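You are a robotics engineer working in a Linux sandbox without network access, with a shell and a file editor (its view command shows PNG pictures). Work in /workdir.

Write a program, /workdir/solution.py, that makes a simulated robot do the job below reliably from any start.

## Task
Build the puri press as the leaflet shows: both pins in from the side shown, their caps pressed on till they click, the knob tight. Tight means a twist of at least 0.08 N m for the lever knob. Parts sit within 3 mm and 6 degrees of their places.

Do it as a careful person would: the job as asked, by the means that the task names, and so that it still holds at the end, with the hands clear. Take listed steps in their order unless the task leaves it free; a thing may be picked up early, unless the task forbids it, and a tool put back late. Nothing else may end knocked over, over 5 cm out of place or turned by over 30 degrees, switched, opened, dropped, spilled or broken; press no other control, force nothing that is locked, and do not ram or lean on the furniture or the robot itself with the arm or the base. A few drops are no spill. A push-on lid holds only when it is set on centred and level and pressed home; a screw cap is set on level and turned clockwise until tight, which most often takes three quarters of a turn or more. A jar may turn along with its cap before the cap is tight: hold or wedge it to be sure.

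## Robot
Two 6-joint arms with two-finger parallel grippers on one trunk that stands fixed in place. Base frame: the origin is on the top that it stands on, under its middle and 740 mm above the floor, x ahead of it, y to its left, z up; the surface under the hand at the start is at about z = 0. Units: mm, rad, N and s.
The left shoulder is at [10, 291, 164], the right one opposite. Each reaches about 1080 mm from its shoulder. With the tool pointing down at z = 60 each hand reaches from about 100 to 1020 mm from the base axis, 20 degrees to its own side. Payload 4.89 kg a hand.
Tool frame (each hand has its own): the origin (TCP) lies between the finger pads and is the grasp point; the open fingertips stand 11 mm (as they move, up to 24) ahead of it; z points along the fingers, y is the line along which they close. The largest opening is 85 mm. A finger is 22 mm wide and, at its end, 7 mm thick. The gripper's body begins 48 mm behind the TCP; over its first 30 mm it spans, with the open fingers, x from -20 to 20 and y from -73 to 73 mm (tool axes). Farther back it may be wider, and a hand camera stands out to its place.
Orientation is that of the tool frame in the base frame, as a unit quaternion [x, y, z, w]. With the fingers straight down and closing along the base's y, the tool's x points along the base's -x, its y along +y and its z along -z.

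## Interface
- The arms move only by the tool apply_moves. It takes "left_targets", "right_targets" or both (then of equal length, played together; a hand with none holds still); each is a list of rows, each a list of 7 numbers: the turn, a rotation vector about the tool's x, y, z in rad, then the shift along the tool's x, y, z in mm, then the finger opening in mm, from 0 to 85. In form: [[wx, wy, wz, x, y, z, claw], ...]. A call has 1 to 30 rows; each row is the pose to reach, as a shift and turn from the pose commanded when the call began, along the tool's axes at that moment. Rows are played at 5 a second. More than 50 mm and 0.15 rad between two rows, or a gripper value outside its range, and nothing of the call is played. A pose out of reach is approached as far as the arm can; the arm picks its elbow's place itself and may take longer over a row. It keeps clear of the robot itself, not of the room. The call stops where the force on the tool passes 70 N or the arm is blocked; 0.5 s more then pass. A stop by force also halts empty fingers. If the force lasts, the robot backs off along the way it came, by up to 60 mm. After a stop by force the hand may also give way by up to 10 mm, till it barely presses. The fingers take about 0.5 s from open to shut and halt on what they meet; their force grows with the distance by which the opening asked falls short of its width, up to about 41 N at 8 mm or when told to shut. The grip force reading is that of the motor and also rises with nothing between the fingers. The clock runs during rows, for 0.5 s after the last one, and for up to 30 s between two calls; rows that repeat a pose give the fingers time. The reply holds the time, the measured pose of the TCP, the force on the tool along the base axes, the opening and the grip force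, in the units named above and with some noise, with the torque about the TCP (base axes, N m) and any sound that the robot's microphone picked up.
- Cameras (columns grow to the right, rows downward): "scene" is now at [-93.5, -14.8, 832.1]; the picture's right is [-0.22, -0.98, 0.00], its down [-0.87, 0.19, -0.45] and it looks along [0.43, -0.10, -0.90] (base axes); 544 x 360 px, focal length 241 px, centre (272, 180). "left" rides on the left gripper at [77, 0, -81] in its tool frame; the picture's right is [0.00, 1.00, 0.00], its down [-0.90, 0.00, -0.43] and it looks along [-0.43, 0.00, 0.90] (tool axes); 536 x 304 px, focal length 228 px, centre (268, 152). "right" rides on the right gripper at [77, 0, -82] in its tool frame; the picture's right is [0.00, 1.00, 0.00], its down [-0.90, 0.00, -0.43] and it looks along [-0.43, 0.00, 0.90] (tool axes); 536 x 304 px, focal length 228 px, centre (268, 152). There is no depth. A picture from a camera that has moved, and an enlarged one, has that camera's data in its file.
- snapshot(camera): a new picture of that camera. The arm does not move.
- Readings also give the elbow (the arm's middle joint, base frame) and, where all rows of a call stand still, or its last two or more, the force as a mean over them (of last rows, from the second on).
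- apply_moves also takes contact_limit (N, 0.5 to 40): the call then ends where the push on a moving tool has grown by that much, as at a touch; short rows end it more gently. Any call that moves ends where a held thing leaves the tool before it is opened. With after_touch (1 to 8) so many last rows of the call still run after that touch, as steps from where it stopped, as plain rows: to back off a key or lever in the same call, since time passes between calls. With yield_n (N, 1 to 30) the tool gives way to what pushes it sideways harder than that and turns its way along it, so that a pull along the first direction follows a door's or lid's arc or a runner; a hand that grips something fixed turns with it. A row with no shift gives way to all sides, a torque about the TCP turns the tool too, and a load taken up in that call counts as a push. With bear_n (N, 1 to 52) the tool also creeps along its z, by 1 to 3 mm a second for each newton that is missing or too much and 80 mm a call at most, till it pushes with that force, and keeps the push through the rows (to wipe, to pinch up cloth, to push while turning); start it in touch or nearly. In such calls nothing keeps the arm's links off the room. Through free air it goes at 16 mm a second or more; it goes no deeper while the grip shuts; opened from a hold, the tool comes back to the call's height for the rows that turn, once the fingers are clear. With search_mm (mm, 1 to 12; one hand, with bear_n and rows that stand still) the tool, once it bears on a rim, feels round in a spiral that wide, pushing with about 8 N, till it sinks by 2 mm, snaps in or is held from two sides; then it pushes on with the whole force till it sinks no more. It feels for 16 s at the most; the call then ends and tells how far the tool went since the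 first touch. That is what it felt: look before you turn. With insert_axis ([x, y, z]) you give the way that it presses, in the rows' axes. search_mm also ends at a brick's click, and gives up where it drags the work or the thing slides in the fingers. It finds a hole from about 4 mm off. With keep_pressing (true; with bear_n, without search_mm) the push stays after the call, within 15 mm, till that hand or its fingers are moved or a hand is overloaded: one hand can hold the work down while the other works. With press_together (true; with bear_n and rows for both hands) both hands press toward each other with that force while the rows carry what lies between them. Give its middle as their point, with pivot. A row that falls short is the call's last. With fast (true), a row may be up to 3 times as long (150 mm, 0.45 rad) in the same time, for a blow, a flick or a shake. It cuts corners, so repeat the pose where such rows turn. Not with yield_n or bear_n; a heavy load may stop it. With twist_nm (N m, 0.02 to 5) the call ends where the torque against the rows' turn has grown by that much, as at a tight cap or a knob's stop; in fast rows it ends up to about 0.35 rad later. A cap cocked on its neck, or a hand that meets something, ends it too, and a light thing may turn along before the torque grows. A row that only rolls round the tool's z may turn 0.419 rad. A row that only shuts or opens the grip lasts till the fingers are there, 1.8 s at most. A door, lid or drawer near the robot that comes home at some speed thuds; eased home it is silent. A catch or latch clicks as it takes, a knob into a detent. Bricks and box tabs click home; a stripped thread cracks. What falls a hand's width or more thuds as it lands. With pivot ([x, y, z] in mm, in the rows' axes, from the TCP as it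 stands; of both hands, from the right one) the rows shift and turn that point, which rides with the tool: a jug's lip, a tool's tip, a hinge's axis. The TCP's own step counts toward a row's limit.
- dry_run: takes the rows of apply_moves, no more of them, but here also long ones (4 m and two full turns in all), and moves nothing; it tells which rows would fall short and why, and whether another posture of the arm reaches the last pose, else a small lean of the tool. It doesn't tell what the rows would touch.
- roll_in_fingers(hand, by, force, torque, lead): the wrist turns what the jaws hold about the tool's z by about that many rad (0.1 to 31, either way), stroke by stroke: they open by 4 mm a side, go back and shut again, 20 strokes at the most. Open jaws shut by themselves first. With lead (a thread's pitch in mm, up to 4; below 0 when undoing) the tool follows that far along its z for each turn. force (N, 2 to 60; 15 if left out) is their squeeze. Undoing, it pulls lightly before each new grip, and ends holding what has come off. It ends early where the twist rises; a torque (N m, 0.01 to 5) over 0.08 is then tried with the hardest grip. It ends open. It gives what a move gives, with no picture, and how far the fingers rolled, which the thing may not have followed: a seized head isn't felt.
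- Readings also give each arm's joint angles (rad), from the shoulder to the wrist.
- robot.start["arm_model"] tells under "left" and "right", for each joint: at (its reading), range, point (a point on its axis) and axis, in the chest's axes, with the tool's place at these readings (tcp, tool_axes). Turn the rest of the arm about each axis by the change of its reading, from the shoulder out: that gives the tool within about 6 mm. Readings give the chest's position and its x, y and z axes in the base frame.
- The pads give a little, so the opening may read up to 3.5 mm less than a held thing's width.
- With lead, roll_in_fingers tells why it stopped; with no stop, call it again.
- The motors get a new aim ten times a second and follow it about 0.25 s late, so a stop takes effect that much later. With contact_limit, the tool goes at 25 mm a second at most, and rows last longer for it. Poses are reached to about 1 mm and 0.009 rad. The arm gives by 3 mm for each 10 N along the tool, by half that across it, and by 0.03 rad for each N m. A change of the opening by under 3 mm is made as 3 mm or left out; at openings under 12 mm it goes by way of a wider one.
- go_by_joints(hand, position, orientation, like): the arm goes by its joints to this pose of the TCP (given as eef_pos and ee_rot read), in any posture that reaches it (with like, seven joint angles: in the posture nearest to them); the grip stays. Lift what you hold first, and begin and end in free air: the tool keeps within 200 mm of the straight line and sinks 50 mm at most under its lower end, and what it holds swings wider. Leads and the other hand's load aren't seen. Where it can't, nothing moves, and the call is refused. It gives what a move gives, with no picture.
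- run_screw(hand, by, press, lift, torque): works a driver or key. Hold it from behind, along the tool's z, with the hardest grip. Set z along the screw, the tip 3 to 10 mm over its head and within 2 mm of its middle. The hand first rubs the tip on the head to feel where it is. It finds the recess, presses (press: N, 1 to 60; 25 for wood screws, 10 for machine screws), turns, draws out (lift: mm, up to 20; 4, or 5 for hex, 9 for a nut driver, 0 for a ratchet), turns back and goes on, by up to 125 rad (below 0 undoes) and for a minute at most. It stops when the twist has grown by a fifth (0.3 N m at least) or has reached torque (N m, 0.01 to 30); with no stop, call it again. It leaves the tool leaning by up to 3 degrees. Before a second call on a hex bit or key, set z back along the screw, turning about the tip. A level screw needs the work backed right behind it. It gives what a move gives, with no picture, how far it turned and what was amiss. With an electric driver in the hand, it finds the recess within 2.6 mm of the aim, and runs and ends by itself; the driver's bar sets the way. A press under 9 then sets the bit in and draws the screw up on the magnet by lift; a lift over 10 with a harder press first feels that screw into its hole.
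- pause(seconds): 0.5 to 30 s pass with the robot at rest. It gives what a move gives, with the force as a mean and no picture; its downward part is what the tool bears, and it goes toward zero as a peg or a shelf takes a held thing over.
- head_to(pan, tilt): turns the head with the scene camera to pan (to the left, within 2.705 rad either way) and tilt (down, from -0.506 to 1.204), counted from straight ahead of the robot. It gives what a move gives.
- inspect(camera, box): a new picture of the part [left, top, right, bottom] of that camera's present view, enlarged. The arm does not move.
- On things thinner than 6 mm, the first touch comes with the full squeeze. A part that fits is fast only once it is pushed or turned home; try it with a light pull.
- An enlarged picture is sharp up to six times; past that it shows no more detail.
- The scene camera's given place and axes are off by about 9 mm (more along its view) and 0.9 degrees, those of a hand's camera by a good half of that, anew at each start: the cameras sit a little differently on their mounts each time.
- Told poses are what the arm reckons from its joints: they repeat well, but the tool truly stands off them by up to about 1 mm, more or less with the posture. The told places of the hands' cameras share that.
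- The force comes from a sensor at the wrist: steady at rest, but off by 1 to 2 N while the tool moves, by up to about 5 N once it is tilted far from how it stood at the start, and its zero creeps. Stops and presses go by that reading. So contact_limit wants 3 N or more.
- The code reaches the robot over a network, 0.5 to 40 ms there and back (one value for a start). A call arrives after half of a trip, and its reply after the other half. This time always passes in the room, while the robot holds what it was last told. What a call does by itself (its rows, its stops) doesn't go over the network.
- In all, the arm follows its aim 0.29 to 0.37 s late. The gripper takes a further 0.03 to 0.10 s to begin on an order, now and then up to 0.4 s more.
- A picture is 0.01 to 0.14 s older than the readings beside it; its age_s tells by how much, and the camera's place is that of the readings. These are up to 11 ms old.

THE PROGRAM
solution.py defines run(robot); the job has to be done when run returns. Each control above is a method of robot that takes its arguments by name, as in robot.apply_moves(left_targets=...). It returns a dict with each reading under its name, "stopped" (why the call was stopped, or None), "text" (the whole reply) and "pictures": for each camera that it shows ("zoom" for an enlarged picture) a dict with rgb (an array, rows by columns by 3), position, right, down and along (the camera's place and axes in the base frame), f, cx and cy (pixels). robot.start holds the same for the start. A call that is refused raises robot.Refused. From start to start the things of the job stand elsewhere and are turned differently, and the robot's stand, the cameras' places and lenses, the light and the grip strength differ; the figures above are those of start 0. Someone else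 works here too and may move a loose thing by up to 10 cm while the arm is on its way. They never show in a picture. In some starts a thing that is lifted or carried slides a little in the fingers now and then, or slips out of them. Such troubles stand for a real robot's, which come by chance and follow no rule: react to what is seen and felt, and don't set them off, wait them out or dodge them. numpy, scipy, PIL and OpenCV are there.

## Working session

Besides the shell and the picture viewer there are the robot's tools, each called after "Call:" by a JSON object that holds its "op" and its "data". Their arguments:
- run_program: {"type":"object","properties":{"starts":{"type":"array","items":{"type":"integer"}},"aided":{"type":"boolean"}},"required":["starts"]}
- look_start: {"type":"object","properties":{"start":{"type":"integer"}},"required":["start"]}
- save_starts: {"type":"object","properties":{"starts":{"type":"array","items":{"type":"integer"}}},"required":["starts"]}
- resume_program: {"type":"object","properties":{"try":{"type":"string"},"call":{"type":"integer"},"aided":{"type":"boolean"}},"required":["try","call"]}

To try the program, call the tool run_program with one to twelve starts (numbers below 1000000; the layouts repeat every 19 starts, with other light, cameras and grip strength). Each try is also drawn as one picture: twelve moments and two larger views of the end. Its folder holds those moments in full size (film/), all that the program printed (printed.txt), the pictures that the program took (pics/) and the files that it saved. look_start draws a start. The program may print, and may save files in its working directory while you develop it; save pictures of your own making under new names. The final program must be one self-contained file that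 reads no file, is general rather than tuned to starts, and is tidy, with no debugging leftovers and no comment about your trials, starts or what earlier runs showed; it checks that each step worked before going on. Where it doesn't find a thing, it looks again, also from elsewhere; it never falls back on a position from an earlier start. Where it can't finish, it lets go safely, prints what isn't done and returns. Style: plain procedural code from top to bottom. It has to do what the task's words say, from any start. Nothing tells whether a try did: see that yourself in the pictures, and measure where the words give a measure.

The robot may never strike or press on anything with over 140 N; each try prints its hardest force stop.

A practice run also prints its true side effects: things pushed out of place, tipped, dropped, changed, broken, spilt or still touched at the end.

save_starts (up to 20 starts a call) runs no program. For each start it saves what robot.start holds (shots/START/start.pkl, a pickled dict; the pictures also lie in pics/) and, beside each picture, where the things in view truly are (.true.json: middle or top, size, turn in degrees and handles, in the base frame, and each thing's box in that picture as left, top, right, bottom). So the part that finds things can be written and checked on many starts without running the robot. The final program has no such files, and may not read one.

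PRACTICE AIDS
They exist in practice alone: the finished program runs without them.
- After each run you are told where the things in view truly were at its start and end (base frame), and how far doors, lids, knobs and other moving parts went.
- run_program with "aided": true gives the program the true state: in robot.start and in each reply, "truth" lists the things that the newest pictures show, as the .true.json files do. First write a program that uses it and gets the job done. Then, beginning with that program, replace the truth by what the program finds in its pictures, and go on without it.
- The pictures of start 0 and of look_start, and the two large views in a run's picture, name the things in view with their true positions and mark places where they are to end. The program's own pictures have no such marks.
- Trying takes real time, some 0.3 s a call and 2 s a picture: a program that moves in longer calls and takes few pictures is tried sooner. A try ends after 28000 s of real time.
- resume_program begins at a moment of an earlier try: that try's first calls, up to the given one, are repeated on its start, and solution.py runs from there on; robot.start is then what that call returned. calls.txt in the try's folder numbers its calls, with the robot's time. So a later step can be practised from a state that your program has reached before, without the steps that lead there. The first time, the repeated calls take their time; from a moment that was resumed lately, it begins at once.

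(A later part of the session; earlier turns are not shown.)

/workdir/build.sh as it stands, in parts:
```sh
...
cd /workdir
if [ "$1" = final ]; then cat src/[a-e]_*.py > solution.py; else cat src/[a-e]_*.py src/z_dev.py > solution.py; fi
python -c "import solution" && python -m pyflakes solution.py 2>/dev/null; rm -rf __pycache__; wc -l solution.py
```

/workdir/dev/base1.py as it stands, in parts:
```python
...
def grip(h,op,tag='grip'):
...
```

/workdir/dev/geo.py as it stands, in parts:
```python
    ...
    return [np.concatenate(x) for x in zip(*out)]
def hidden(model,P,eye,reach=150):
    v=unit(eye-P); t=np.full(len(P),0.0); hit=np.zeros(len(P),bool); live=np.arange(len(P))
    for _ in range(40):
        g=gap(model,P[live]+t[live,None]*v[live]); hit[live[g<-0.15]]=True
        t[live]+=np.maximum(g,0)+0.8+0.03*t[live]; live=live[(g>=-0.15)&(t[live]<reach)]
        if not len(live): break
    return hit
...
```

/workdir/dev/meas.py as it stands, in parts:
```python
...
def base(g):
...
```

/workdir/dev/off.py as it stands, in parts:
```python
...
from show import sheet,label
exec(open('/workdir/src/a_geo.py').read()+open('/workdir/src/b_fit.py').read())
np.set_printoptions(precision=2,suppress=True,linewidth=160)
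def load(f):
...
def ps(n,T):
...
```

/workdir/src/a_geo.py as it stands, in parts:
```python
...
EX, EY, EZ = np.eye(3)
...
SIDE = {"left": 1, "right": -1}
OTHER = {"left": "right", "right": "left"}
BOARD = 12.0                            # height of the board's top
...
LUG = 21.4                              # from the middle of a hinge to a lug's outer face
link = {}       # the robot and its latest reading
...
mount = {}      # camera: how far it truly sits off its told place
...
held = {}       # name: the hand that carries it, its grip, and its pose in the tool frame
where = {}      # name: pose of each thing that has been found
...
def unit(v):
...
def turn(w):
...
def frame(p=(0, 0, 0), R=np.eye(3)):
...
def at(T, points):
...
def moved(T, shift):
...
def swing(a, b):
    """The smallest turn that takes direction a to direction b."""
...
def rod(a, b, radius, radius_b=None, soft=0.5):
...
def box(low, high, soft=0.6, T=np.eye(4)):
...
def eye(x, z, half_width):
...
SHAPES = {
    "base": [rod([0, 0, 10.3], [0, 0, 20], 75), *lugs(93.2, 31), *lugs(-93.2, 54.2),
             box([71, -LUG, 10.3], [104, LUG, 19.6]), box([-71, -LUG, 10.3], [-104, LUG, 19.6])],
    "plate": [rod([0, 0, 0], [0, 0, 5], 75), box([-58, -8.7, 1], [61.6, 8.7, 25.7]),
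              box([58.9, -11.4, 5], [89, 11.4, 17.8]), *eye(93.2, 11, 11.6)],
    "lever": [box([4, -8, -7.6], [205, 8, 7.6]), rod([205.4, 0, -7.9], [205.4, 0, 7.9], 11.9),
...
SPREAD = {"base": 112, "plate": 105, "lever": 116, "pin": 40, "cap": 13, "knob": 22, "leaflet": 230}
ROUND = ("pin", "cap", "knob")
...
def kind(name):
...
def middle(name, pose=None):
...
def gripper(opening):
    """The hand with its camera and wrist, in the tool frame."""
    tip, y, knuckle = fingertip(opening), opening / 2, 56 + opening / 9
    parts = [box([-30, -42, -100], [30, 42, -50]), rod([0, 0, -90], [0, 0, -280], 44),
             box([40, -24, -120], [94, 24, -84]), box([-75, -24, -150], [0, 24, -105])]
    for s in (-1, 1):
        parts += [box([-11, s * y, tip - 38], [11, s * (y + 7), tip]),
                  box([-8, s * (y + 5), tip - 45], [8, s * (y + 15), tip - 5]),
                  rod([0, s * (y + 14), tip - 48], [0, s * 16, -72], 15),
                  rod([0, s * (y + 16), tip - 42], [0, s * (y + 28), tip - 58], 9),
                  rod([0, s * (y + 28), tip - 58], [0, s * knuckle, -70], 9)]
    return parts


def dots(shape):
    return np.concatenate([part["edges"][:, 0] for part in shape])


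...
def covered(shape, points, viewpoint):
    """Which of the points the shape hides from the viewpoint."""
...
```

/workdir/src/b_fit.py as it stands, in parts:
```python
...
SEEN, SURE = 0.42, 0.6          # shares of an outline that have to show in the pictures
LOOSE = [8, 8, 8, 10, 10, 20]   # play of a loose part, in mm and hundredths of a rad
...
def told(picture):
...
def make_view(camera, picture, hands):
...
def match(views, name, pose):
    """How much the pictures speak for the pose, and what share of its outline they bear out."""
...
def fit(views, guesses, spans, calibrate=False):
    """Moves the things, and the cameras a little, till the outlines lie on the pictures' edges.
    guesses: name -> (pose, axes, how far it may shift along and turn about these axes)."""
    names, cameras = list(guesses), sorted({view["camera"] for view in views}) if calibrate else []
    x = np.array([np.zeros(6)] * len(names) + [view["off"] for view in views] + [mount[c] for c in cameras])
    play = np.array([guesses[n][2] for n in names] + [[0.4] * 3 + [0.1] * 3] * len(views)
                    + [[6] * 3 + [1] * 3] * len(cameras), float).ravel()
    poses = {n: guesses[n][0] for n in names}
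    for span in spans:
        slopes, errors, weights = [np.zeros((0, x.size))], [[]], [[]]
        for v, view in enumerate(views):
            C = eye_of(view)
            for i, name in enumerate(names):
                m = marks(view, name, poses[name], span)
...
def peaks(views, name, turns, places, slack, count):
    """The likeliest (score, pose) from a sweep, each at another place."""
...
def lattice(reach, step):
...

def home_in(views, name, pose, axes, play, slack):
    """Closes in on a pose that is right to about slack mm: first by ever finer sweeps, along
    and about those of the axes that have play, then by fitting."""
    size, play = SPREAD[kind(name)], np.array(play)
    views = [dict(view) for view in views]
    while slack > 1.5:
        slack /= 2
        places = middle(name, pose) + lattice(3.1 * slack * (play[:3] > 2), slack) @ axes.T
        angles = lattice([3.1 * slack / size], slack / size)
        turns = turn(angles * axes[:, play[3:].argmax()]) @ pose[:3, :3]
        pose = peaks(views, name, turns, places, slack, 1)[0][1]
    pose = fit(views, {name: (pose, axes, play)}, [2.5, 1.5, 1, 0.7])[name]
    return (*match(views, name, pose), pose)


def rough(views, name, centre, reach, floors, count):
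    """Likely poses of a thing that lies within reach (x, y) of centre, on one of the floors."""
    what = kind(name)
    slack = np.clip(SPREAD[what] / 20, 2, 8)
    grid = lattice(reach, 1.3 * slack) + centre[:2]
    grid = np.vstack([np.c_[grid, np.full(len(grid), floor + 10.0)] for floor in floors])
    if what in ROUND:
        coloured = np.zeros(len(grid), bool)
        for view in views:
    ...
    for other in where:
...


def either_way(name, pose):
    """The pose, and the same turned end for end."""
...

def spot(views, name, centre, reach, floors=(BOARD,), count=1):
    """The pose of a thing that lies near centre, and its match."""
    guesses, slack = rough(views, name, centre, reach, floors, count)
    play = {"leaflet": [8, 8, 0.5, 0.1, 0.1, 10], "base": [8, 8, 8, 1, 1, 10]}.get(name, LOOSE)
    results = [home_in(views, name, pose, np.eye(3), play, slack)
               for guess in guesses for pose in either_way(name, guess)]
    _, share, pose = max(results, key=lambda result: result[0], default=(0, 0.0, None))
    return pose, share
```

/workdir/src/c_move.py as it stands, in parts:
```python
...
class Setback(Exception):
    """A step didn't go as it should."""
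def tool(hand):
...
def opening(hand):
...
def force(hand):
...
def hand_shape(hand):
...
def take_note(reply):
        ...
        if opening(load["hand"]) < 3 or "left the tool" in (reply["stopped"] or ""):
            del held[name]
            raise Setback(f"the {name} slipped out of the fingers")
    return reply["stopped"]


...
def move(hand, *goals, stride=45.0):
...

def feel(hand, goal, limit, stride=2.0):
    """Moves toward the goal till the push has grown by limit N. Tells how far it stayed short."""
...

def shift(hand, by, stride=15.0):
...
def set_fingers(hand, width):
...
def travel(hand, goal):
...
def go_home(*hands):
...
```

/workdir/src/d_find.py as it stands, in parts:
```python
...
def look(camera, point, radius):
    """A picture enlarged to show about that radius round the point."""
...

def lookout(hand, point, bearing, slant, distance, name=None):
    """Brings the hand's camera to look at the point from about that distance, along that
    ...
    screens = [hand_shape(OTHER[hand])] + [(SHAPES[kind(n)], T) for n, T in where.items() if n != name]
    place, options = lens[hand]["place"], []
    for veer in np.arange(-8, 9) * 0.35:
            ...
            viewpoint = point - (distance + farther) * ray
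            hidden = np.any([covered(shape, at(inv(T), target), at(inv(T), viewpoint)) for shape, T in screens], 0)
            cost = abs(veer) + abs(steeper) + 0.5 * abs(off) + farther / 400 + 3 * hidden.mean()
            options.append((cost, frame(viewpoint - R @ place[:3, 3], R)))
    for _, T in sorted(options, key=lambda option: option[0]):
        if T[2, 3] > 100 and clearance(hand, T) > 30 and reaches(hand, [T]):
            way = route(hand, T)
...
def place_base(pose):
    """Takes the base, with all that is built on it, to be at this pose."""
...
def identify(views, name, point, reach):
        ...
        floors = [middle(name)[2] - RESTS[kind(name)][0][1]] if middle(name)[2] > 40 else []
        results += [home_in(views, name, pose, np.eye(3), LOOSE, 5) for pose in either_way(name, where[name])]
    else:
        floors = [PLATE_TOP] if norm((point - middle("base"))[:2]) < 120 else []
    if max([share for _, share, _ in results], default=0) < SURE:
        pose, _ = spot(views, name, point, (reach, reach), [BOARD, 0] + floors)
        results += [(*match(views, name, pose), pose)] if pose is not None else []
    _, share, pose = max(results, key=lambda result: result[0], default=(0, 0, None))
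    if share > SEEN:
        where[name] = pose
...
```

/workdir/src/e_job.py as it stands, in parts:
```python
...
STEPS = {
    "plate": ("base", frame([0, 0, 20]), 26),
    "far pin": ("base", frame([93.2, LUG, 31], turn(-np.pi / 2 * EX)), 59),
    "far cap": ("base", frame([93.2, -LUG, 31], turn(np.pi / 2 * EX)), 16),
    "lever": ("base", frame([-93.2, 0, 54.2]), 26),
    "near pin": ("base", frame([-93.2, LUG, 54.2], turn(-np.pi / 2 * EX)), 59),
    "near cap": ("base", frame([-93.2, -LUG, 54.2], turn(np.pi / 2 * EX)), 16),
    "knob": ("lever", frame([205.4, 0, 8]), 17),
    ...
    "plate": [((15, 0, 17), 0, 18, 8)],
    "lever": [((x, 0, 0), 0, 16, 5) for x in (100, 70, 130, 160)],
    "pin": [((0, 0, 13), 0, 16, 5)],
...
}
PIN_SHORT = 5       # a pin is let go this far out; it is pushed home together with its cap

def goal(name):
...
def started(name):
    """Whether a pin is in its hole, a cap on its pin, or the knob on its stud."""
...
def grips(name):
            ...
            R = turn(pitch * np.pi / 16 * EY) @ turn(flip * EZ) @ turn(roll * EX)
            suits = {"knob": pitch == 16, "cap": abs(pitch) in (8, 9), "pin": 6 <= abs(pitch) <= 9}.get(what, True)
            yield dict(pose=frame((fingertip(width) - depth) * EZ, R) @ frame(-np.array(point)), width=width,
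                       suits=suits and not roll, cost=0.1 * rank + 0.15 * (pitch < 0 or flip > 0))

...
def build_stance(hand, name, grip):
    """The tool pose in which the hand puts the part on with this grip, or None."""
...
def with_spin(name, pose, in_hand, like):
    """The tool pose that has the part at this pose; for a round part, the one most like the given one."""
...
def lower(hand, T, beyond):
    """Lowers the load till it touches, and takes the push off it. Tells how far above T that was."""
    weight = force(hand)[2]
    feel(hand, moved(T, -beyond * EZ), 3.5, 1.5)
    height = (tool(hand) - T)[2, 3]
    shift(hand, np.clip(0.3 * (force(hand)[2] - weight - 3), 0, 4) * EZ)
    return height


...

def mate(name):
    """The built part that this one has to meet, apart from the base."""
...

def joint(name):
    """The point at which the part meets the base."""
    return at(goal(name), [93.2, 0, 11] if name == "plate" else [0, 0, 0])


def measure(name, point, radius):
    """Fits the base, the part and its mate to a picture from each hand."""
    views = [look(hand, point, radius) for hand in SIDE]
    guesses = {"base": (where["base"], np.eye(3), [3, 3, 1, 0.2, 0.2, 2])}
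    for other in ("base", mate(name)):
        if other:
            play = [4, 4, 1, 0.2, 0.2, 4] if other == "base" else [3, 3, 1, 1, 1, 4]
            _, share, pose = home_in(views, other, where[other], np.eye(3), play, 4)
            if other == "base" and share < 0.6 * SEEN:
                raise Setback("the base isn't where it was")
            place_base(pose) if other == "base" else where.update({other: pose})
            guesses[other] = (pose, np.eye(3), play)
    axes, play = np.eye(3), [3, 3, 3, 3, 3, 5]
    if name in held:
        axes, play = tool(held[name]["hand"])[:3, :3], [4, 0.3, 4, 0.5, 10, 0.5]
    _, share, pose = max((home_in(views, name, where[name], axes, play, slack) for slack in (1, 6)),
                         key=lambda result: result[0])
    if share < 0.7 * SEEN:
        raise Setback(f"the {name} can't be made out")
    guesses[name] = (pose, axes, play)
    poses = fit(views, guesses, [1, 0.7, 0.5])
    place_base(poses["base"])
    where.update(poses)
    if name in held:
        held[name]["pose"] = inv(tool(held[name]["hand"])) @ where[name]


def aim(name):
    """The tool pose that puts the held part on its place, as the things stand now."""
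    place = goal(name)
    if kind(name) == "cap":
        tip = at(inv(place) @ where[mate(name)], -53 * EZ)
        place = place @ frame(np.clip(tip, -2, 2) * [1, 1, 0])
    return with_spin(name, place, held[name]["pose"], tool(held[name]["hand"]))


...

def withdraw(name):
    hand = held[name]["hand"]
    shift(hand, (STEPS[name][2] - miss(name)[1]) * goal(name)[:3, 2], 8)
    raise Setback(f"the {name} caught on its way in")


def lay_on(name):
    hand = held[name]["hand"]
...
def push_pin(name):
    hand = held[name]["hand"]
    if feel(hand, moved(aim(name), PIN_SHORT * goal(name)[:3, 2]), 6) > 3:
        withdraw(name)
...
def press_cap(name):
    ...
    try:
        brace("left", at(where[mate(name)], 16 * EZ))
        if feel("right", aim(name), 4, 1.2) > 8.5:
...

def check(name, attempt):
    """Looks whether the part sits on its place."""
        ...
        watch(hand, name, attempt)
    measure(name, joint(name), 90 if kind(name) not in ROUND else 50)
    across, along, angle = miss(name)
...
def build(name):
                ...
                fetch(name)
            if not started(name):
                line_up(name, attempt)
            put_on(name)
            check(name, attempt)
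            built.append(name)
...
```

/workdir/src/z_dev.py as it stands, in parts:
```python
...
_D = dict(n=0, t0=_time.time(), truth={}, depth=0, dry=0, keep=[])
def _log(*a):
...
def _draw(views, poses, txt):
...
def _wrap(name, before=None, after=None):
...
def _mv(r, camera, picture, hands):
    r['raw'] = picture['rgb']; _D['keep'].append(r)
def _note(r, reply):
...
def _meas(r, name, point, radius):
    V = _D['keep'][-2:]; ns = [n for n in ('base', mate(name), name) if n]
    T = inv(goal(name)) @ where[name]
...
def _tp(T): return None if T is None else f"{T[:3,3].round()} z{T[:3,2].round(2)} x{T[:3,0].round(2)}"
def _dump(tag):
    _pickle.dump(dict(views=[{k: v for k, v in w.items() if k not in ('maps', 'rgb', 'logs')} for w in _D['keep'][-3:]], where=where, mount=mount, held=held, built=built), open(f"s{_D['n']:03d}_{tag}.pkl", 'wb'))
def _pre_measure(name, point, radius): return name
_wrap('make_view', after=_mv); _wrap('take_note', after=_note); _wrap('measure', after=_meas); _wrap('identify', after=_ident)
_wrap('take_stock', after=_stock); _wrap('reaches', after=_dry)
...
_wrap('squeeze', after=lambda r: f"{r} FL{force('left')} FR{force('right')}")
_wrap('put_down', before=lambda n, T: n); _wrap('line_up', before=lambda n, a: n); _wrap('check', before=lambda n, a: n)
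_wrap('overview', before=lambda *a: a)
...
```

View /workdir/pics/m.png

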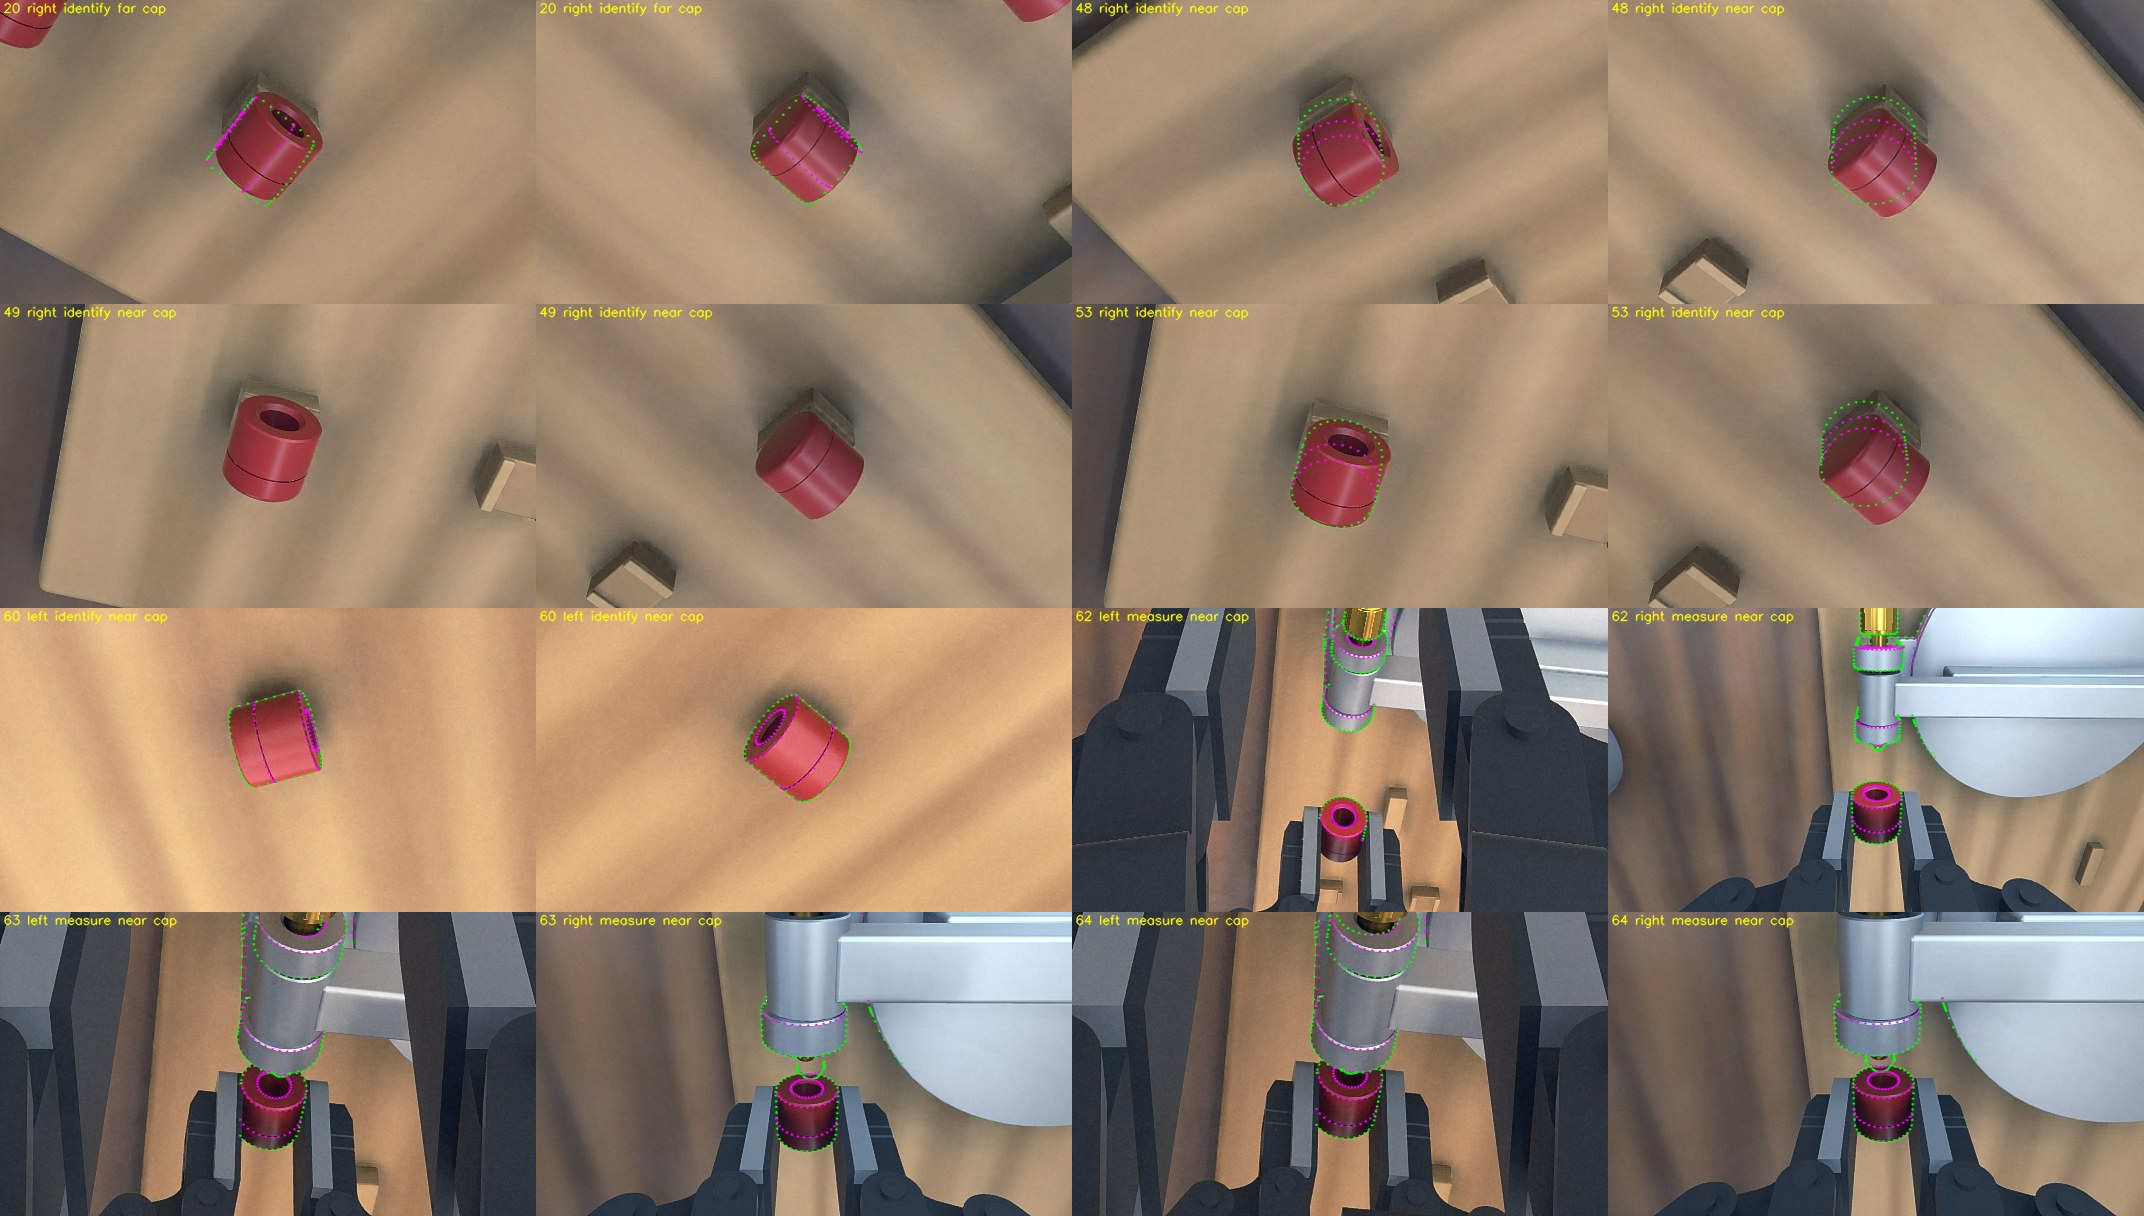

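```bash
cd /workdir; python - <<'E'
def sub(p,*pairs):
    s=open(p).read()
    for a,b in pairs:
        assert s.count(a)==1,(p,a,s.count(a))
        s=s.replace(a,b)
    open(p,'w').write(s)
def cut(p,a,b,new):
    s=open(p).read(); i=s.index(a); j=s.index(b,i) if b else len(s); open(p,'w').write(s[:i]+new+s[j:])
cut('src/a_geo.py','    parts = [box([-30, -42, -100]','def dots','''    parts = [box([-20, -38, -80], [20, 38, -49]), box([-32, -42, -100], [32, 42, -76]),
             rod([0, 0, -90], [0, 0, -280], 44), box([40, -24, -120], [94, 24, -84]),
             box([-75, -24, -150], [0, 24, -105])]
    for s in (-1, 1):
        hinge, root = np.array([0, s * (y + 6), tip - 40]), np.array([0, s * 14, -60])
        bar = frame(hinge, turn(swing(-EZ, unit(root - hinge))))
        parts += [box([-11, s * y, tip - 38], [11, s * (y + 7), tip]),
                  box([-8, s * (y + 5), tip - 45], [8, s * (y + 15), tip - 5]),
                  box([-19, -s * 4, 4], [19, s * 14, -norm(root - hinge)], T=bar),
                  rod([0, s * (y + 16), tip - 42], [0, s * (y + 28), tip - 58], 9),
                  rod([0, s * (y + 28), tip - 58], [0, s * knuckle, -70], 9)]
    return parts


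''')
cut('src/b_fit.py','def home_in(','def rough(','''def home_in(views, name, pose, axes, play, reach):
    """Closes in on a pose that is right to within reach mm: first by ever finer sweeps, along
    and about those of the axes that have play, then by fitting."""
    size, play, slack = SPREAD[kind(name)], np.array(play), max(reach / 5, 0.9)
    views, arc = [dict(view) for view in views], min(2 * reach * (2 if kind(name) == "cap" else 1) / size, 1.6)
    while reach > 1.5:
        places = middle(name, pose) + lattice(reach * (play[:3] > 2), slack) @ axes.T
        turns = turn(lattice([arc], max(slack / size, arc / 10)) * axes[:, play[3:].argmax()]) @ pose[:3, :3]
        pose = peaks(views, name, turns, places, slack, 1)[0][1]
        reach, arc, slack = 1.3 * slack, 1.3 * max(slack / size, arc / 10), slack / 2
    pose = fit(views, {name: (pose, axes, play)}, [2, 1.4, 1, 0.7])[name]
    return (*match(views, name, pose), pose)


def best(results):
    return max(results, key=lambda result: result[0], default=(0, 0.0, None))


''')
cut('src/b_fit.py','def spot(',None,'''def spot(views, name, centre, reach, floors=(BOARD,), count=1):
    """The pose of a thing that lies near centre, and its match."""
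    play, results = {"leaflet": [8, 8, 0.5, 0.1, 0.1, 10], "base": [8, 8, 8, 1, 1, 10]}.get(name, LOOSE), []
    for floor in floors:
        guesses, slack = rough(views, name, centre, reach, [floor], count)
        results += [home_in(views, name, pose, np.eye(3), play, 3 + 1.5 * slack)
                    for guess in guesses for pose in either_way(name, guess)]
        if best(results)[1] > SURE:
            break
    return best(results)[2], best(results)[1]


''')
sub('src/b_fit.py',("[[0.4] * 3 + [0.1] * 3] * len(views)","[[0.6] * 3 + [0.1] * 3] * len(views)"))
cut('src/d_find.py','def lookout(','    place, options =','''def hidden(names, point):
    """A function that tells what share of these things, near the point, can't be seen from a viewpoint."""


def lookout(hand, point, bearing, slant, distance, *names):
    """Brings the hand's camera to look at the point from about that distance, along that
    bearing and that slant from straight down, with little of the named things hidden."""
    set_fingers(hand, 85)
    targets = {name: at(where[name], dots(SHAPES[kind(name)])) for name in names if name in where}
    targets = {name: p[np.argsort(norm(p - point, axis=1))[:200:5]] for name, p in targets.items()} or {"": point[None]}
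    screens = {n: (SHAPES[kind(n)], T) for n, T in where.items() if norm(middle(n) - point) < SPREAD[kind(n)] + 120}
    screens["hand"] = hand_shape(OTHER[hand])
''')
cut('src/d_find.py','def hidden(','def lookout(','')
sub('src/d_find.py',('''            hidden = np.any([covered(shape, at(inv(T), target), at(inv(T), viewpoint)) for shape, T in screens], 0)
            cost = abs(veer) + abs(steeper) + 0.5 * abs(off) + farther / 400 + 3 * hidden.mean()
''','''            hidden = sum(np.any([covered(shape, at(inv(T), points), at(inv(T), viewpoint))
                                 for other, (shape, T) in screens.items() if other != name], 0).mean()
                         for name, points in targets.items())
            cost = abs(veer) + abs(steeper) + 0.5 * abs(off) + farther / 400 + 2 * hidden
'''),('''        if T[2, 3] > 100 and''','''        if norm(tool(hand) - T) < 5:
            return
        if T[2, 3] > 100 and'''),
('''    if max([share for _, share, _ in results], default=0) < SURE:''','''    if best(results)[1] < SURE + 0.1:'''),
('''    _, share, pose = max(results, key=lambda result: result[0], default=(0, 0, None))
    if share > SEEN''','''    _, share, pose = best(results)
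    if share > SEEN'''),("LOOSE, 5) for pose","LOOSE, 6) for pose"))
sub('src/e_job.py',('frame([93.2, -LUG, 31]','frame([93.2, -LUG, 30]'),('frame([-93.2, -LUG, 54.2]','frame([-93.2, -LUG, 53.2]'),
('for x in (100, 70, 130, 160)','for x in (80, 105, 130, 160)'),('"cap": abs(pitch) in (8, 9)','"cap": pitch in (8, 9)'),
('cost=0.1 * rank + 0.15 * (pitch < 0 or flip > 0))','cost=0.1 * rank + 0.15 * (R[0] @ CAMERA_SIDE[what] < -0.1))'),
('''PIN_SHORT = 5 ''','''# The end of a part that the hand's own camera is best on.
CAMERA_SIDE = {"plate": EX, "lever": -EX, "pin": EZ, "cap": EZ, "knob": 0 * EZ}
PIN_SHORT = 5 '''),
('''    weight = force(hand)[2]
    feel(hand, moved(T, -beyond * EZ), 3.5, 1.5)
    height = (tool(hand) - T)[2, 3]
    shift(hand, np.clip(0.3 * (force(hand)[2] - weight - 3), 0, 4) * EZ)
    return height
''','''    feel(hand, moved(T, -beyond * EZ), 3.5, 1.5)
    return (tool(hand) - T)[2, 3]
'''),("touches, and takes the push off it. Tells","touches. Tells"))
cut('src/e_job.py','def mate(','def withdraw(','''def joint(name):
    """The point at which the part meets the base."""
    return at(goal(name), [93.2, 0, 11] if name == "plate" else [0, 0, 0])


def track(views, name, axes, play, reach):
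    """The pose of a thing that has most likely not moved, and its match."""
    results = [home_in(views, name, where[name], axes, play, 0)]
    if results[0][1] < SURE + 0.1:
        evidence, share, pose = home_in(views, name, where[name], axes, 3 * np.array(play), reach)
        results.append((evidence - 3 - 0.2 * abs(evidence), share, pose))
    return best(results)[2], best(results)[1]


def measure(name, point, radius):
    """Fits the part and what it goes onto to a picture from each hand."""
    views, under = [look(hand, point, radius) for hand in SIDE], STEPS[name][0]
    guesses = {under: (np.eye(3), [1.5, 1.5, 0.8, 0.2, 0.2, 1]), name: (np.eye(3), [2, 2, 2, 3, 3, 3])}
    if name in held:
        guesses[name] = (tool(held[name]["hand"])[:3, :3], [3, 0.6, 3, 0.5, 8, 0.5])
    for thing, (axes, play) in guesses.items():
        pose, share = track(views, thing, axes, play, 8)
        if share < 0.7 * SEEN:
            raise Setback(f"the {thing} isn't to be seen where it should be")
        guesses[thing] = (pose, axes, play)
    poses = fit(views, guesses, [1, 0.7, 0.5])
    place_base(poses.get("base", where["base"]))
    where.update(poses)
    if name in held:
        held[name]["pose"] = inv(tool(held[name]["hand"])) @ where[name]


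def aim(name, before=0.0):
    """The tool pose that has the held part so far before its place, as the things stand now."""
    return with_spin(name, goal(name) @ frame(before * EZ), held[name]["pose"], tool(held[name]["hand"]))


def watch(hand, name, attempt):
    """Brings the free hand to where its camera sees the part go on."""
    outward = np.sign((joint(name) - middle("base"))[0])
    bearing = -SIDE[hand] * (np.pi / 2 + outward * (0.35, -0.35, 0.7, 0)[attempt % 4])
    lookout(hand, joint(name), bearing, 0.85, 290, name, STEPS[name][0])


def line_up(name, attempt):
    """Brings the held part in front of its place and corrects till both cameras see it in line."""
    hand, lead, small = held[name]["hand"], STEPS[name][2], kind(name) in ROUND
    go_home(OTHER[hand])
    T = build_stance(hand, name, held[name]["grip"])
    if T is None:
        raise Setback(f"the {name} can't be brought to its place")
    travel(hand, moved(T, 50 * EZ))
    watch(OTHER[hand], name, attempt)
    measure(name, joint(name) + 25 * EZ, 65 if small else 100)
    move(hand, moved(aim(name, lead), (tool(hand) - aim(name, lead))[2, 3] * EZ), aim(name, lead), stride=20)
    for _ in range(4):
        measure(name, joint(name) + min(lead / 2, 15) * goal(name)[:3, 2], 45 if small else 60)
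        tip = at(inv(goal(name)), joint(name)) - lead * EZ
        off = at(inv(goal(name)) @ where[name], tip) - tip
        settle(hand, aim(name, lead))
        if norm(off[:2]) < 1.2:
            return
    raise Setback(f"the {name} won't line up")


''')
sub('src/c_move.py',('''def feel(''','''def settle(hand, goal):
    """Corrects till the tool reads the goal closely."""
    for _ in range(3):
        if norm((tool(hand) - goal)[:3, 3]) > 0.35 or norm((tool(hand) - goal)[:3, :3]) > 0.008:
            move(hand, goal, stride=10)


def feel('''))
sub('src/e_job.py',('feel(hand, moved(aim(name), PIN_SHORT * goal(name)[:3, 2]), 6)','feel(hand, aim(name, PIN_SHORT), 6)'),
('at(where[mate(name)], 16 * EZ)','at(where[name.replace("cap", "pin")], 16 * EZ)'),
('''    del held[name]
    for _ in range(6):''','''    del held[name]
    set_fingers(hand, 42)
    settle(hand, with_spin(name, goal(name) @ frame(7 * EZ), grip["pose"], tool(hand)))
    for _ in range(6):'''),
('''    hand = held[name]["hand"]
    if lower(hand, aim(name), 0) > 10.3:''','''    hand, grip = held[name]["hand"], held[name]["grip"]
    if lower(hand, aim(name), 0) > 10.3:'''),
('''            if not started(name):
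                line_up(name, attempt)
            put_on(name)
            check(name, attempt)''','''            hand = held[name]["hand"]
            if not started(name):
                line_up(name, attempt)
            put_on(name)
            watch(OTHER[hand], name, attempt)
            check(name)'''))
cut('src/e_job.py','def check(','    measure(name, joint(name), 90','''def check(name):
    """Looks whether the part sits on its place."""
''')
p='src/z_dev.py'
sub(p,("r['raw'] = picture['rgb']; _D['keep'].append(r)","r['raw'] = picture['rgb']; _D['keep'].append(r); del _D['keep'][:-8]\n    for v in _D['keep'][:-3]: v['maps'].clear()"),
("ns = [n for n in ('base', mate(name), name) if n]","ns = [STEPS[name][0], name]"),("_wrap('check', before=lambda n, a: n)","_wrap('check', before=lambda n: n)"))
cut(p,'def _dump(','_wrap(\'make_view\'','''import copy as _copy
def _dumping(name, count):
    f = globals()[name]
    def g(*a, **k):
        state = _copy.deepcopy(dict(where=where, mount=mount, held=held, built=built, reading={k: v for k, v in link['reading'].items() if k[:4] in ('left', 'righ')}))
        try: return f(*a, **k)
        finally:
            V = a[0] if name == 'identify' else _D['keep'][-count:]
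            state.update(call=name, args=a[1:] if name == 'identify' else a, views=[dict(camera=v['camera'], told=v['told'], f=v['f'], centre=v['centre'], png=cv2.imencode('.jpg', v['raw'], [1, 97])[1], hands=v['hs']) for v in V])
            _pickle.dump(state, open(f"s{_D['n']:03d}.pkl", 'wb'))
    globals()[name] = g
_dumping('measure', 2); _dumping('identify', 0); _dumping('take_stock', 3)
_measure = measure
def measure(name, point, radius):
    try: return _measure(name, point, radius)
    except Setback:
        _log('measure failed', _draw(_D['keep'][-2:], {n: where[n] for n in (STEPS[name][0], name)}, 'FAILED ' + name)); raise
_wrap('settle', after=lambda r, h, g: f"{h} {(tool(h)-g)[:3,3]} {norm((tool(h)-g)[:3,:3]):.3f}")
''')
sub(p,("r['raw'] = picture['rgb'];","r['hs'] = [(round(opening(h)), tool(h)) for h in SIDE]; r['raw'] = picture['rgb'];"))
E
./build.sh
cat > dev/t6.py <<'E'
from off import *
import json
d='/workdir/runs/013_start31/pics/'
mount.update(left=np.array([0.85,3.87,-11.89,-0.35,0.02,-0.16]),right=np.array([-2.14,2.32,5.35,0.06,0.29,-0.59]),scene=np.zeros(6))
P=[]
for f in sorted(glob.glob(d+'*.json')):
    j=json.load(open(f)); j['file']=f[:-5]+'.png'; P.append(j)
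def view(j,cam):
    j=dict(j,rgb=cv2.imread(j['file'])[:,:,::-1].copy()); v=make_view(cam,j,[]); v['raw']=j['rgb']; return v
def aimed(j,p):
    q=at(inv(told(j)),p); uv=q[:2]/q[2]*j['f']+[j['cx'],j['cy']]; return norm(uv-[268,152])<70 and 150<q[2]<260 and j['f']>800
ims=[]
for p in ([309,-183,28],[249,-183,28]):
    L=[j for j in P if aimed(j,np.array(p,float))]; print(len(L))
    for a,b in list(zip(L[::2],L[1::2]))[:5]:
        V=[view(a,'right'),view(b,'right')]; t=time.time()
        T,sh=spot(V,'far cap',np.array(p)+[2,-3,0],(25,25),(12,0)); print(ps('far cap',T),round(sh,2),round(time.time()-t,1))
# gripper model check
place=frame([77,0,-81],np.array([[0,1,0],[-.902,0,-.431],[-.431,0,.902]]).T)
k=[i for i,j in enumerate(P) if 'zoom' in j['file']]
E
cd dev; python t6.py
```

```text
1374 solution.py
6
[ 308.3 -182.4   27.9] z[ 0.02 -1.    0.  ] yaw-89.3 0.79 0.6
[ 308.7 -182.7   27.5] z[ 0.01 -1.   -0.01] yaw90.4 0.93 0.7
[ 308.7 -182.6   27.6] z[ 0.   -1.    0.02] yaw-90.3 0.83 0.6
21
[ 248.4 -182.6   28.1] z[ 0.01 -1.   -0.  ] yaw90.3 0.82 0.6
[ 248.6 -182.4   27.4] z[ 0.01 -1.   -0.01] yaw90.6 0.79 0.6
[ 248.7 -182.4   27.5] z[ 0.01 -1.    0.  ] yaw-90.1 0.79 0.6
[ 248.5 -182.4   27.5] z[ 0.01 -1.   -0.01] yaw90.6 0.8 0.6
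[ 248.7 -182.6   27.4] z[ 0.01 -1.   -0.01] yaw90.8 0.8 0.6
```

```bash
cd /workdir; (for i in $(seq 1 60); do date; ps -eo pid,pcpu,rss,cmd --sort=-pcpu | head -5 | cut -c1-150; sleep 30; done > /tmp/mon.txt 2>&1 &) ; echo ok
```

```text
ok
```

Call:
{"op": "run_program", "data": {"starts": [30,40,27,35], "aided": true}}

```text
start 30: the program ran to its end; ended at 9 s after 9 calls; force stops 0; side effects: none; picture: runs/014_start30/film.png
truly, at the start (base frame, mm): press plate middle [269.0, 245.0, 25.0], turned -90.0 degrees; press lever middle [243.0, -105.0, 33.0], turned -90.0 degrees; hinge pin middle [137.0, 189.0, 26.0], turned -85.0 degrees; lever knob middle [329.0, -161.0, 28.0], turned -16.0 degrees; red chutney pot middle [428.0, 521.0, 26.0], turned -90.0 degrees; puri press leaflet middle [493.0, 119.0, 133.0], turned -91.0 degrees; green chutney pot middle [428.0, 599.0, 26.0], turned -90.0 degrees; platter middle [350.0, 560.0, 6.0], turned -90.0 degrees
truly, at the end (base frame, mm): press plate middle [269.0, 245.0, 25.0], turned -90.0 degrees; press lever middle [243.0, -105.0, 33.0], turned -90.0 degrees; hinge pin middle [137.0, 189.0, 26.0], turned -85.0 degrees; lever knob middle [329.0, -161.0, 28.0], turned -16.0 degrees; pin cap middle [149.0, -183.0, 28.0], turned 0.0 degrees; pin cap middle [209.0, -183.0, 28.0], turned 0.0 degrees; egg pakoda middle [344.0, 521.0, 25.0], turned -60.0 degrees; egg pakoda middle [268.0, 521.0, 25.0], turned 160.0 degrees; red chutney pot middle [428.0, 521.0, 26.0], turned -90.0 degrees; egg pakoda middle [344.0, 599.0, 25.0], turned -130.0 degrees; platter middle [350.0, 560.0, 6.0], turned -90.0 degrees; egg pakoda middle [268.0, 599.0, 25.0], turned 90.0 degrees;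 green chutney pot middle [428.0, 599.0, 26.0], turned -90.0 degrees; puri press leaflet middle [493.0, 119.0, 133.0], turned -91.0 degrees
Stopped: the leaflet isn't to be seen. Not done: plate, far pin, far cap, lever, near pin, near cap, knob.

start 40: the program ran to its end; ended at 250 s after 226 calls; force stops 0; side effects: none; picture: runs/014_start40/film.png
truly, at the start (base frame, mm): press plate middle [269.0, 245.0, 25.0], turned -90.0 degrees; press lever middle [200.0, -143.0, 25.0], turned -87.0 degrees; hinge pin middle [137.0, 189.0, 26.0], turned -85.0 degrees; lever knob middle [347.0, -211.0, 28.0], turned -108.0 degrees; pin cap middle [149.0, -183.0, 28.0], turned 0.0 degrees; pin cap middle [209.0, -183.0, 28.0], turned 0.0 degrees; red chutney pot middle [428.0, 521.0, 26.0], turned -90.0 degrees; green chutney pot middle [428.0, 599.0, 26.0], turned -90.0 degrees; puri press leaflet middle [510.0, 134.0, 133.0], turned -90.0 degrees; platter middle [350.0, 560.0, 6.0], turned -90.0 degrees
truly, at the end (base frame, mm): press plate middle [246.0, 50.0, 45.0], turned -90.0 degrees; press lever middle [200.0, -143.0, 25.0], turned -87.0 degrees; hinge pin middle [137.0, 293.0, 26.0], turned -70.0 degrees; hinge pin middle [137.0, 189.0, 26.0], turned -70.0 degrees; lever knob middle [347.0, -211.0, 28.0], turned -108.0 degrees; pin cap middle [149.0, -183.0, 28.0], turned 0.0 degrees; pin cap middle [209.0, -183.0, 28.0], turned 0.0 degrees; egg pakoda middle [344.0, 521.0, 25.0], turned -60.0 degrees; red chutney pot middle [428.0, 521.0, 26.0], turned -90.0 degrees; egg pakoda middle [268.0, 521.0, 25.0], turned 160.0 degrees; egg pakoda middle [344.0, 599.0, 25.0], turned -130.0 degrees; platter middle [350.0, 560.0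, 6.0], turned -90.0 degrees; green chutney pot middle [428.0, 599.0, 26.0], turned -90.0 degrees; egg pakoda middle [268.0, 599.0, 25.0], turned 90.0 degrees; puri press leaflet middle [510.0, 134.0, 133.0], turned -90.0 degrees
Setback: no hand can get at the far pin.
Setback: no hand can get at the far pin.
Setback: no hand can get at the far pin.
Setback: no hand can get at the far pin.
Setback: no hand can get at the far pin.
Setback: no hand can get at the far pin.
Stopped: the far pin can't be put on. Not done: far pin, far cap, lever, near pin, near cap, knob.

start 27: the program ran to its end; ended at 329 s after 260 calls; force stops 0; side effects: none; picture: runs/014_start27/film.png
truly, at the start (base frame, mm): press plate middle [374.0, 200.0, 25.0], turned 17.0 degrees; press lever middle [362.0, -161.0, 33.0], turned -105.0 degrees; hinge pin middle [237.0, 243.0, 26.0], turned -85.0 degrees; hinge pin middle [237.0, 139.0, 26.0], turned -85.0 degrees; lever knob middle [537.0, -268.0, 16.0], turned 108.0 degrees; puri press leaflet middle [608.0, -5.0, 133.0], turned -91.0 degrees; red chutney pot middle [528.0, 471.0, 26.0], turned -90.0 degrees; press base middle [332.0, 0.0, 45.0], turned -90.0 degrees; egg pakoda middle [444.0, 471.0, 25.0], turned -60.0 degrees; small bamboo board middle [340.0, 0.0, 13.0], turned -90.0 degrees; egg pakoda middle [368.0, 471.0, 25.0], turned 160.0 degrees; platter middle [450.0, 510.0, 6.0], turned -90.0 degrees; green chutney pot middle [528.0, 549.0, 26.0], turned -90.0 degrees
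truly, at the end (base frame, mm): press plate middle [346.0, -1.0, 45.0], turned -90.0 degrees; press lever middle [362.0, -161.0, 33.0], turned -105.0 degrees; hinge pin middle [237.0, 243.0, 26.0], turned -6.0 degrees; lever knob middle [537.0, -268.0, 16.0], turned 108.0 degrees; pin cap middle [249.0, -233.0, 28.0], turned 0.0 degrees; pin cap middle [309.0, -233.0, 28.0], turned 0.0 degrees; egg pakoda middle [368.0, 471.0, 25.0], turned 160.0 degrees; egg pakoda middle [368.0, 549.0, 25.0], turned 90.0 degrees; egg pakoda middle [444.0, 471.0, 25.0], turned -60.0 degrees; egg pakoda middle [444.0, 549.0, 25.0], turned -130.0 degrees; platter middle [450.0, 510.0, 6.0], turned -90.0 degrees; red chutney pot middle [528.0, 471.0, 26.0], turned -90.0 degrees; green chutney pot middle [528.0, 549.0, 26.0], turned -90.0 degrees
Setback: the plate slipped out of the fingers.
Setback: no hand can get at the far cap.
Setback: no hand can get at the far cap.
Setback: no hand can get at the far cap.
Setback: no hand can get at the far cap.
Setback: no hand can get at the far cap.
Setback: no hand can get at the far cap.
Stopped: the far cap can't be put on. Not done: far cap, lever, near pin, near cap, knob.

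start 35: the program ran to its end; ended at 636 s after 507 calls; force stops 0; side effects: wj pin cap is still touched; picture: runs/014_start35/film.png
truly, at the start (base frame, mm): press plate middle [369.0, 145.0, 25.0], turned -90.0 degrees; press lever middle [313.0, -197.0, 34.0], turned 89.0 degrees; hinge pin middle [237.0, 193.0, 26.0], turned -67.0 degrees; hinge pin middle [237.0, 89.0, 26.0], turned -98.0 degrees; lever knob middle [467.0, -314.0, 28.0], turned 162.0 degrees; puri press leaflet middle [599.0, -16.0, 133.0], turned -89.0 degrees; press base middle [332.0, -50.0, 45.0], turned -90.0 degrees; small bamboo board middle [340.0, -50.0, 13.0], turned -90.0 degrees; red chutney pot middle [528.0, 421.0, 26.0], turned -90.0 degrees
truly, at the end (base frame, mm): press plate middle [346.0, -51.0, 45.0], turned -91.0 degrees; press lever middle [342.0, -51.0, 71.0], turned -90.0 degrees; hinge pin middle [239.0, -47.0, 65.0], turned 180.0 degrees; lever knob middle [467.0, -314.0, 28.0], turned 162.0 degrees; pin cap middle [344.0, -480.0, 281.0], turned 88.0 degrees; pin cap middle [425.0, -82.0, 42.0], turned 0.0 degrees; egg pakoda middle [368.0, 499.0, 25.0], turned 90.0 degrees; egg pakoda middle [368.0, 421.0, 25.0], turned 160.0 degrees; egg pakoda middle [444.0, 499.0, 25.0], turned -130.0 degrees; egg pakoda middle [444.0, 421.0, 25.0], turned -60.0 degrees; platter middle [450.0, 460.0, 6.0], turned -90.0 degrees; green chutney pot middle [528.0, 499.0, 26.0], turned -90.0 degrees; red chutney pot middle [528.0, 421.0, 26.0], turned -90.0 degrees
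Setback: the near cap caught on its way in.
Setback: the near cap caught on its way in.
Setback: the near cap caught on its way in.
Setback: the near cap caught on its way in.
Setback: the near cap caught on its way in.
Setback: the near cap caught on its way in.
Stopped: the near cap can't be put on. Not done: near cap, knob.
```

```bash
sed -n 30,48p /tmp/mon.txt; cd /workdir; for d in runs/014_*; do echo $d; tail -1 $d/log.txt | cut -c1-200; done
```

```text
   51  2.3     0 [kswapd0]
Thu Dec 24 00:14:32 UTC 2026
  PID %CPU   RSS CMD
   51  2.3     0 [kswapd0]
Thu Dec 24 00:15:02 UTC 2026
  PID %CPU   RSS CMD
   51  2.3     0 [kswapd0]
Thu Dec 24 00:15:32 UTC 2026
  PID %CPU   RSS CMD
   51  2.3     0 [kswapd0]
runs/014_start27
 328.6   598  end
runs/014_start30
   9.3    17  end
runs/014_start35
 635.8  1243  end
runs/014_start40
 250.3   462  end
```

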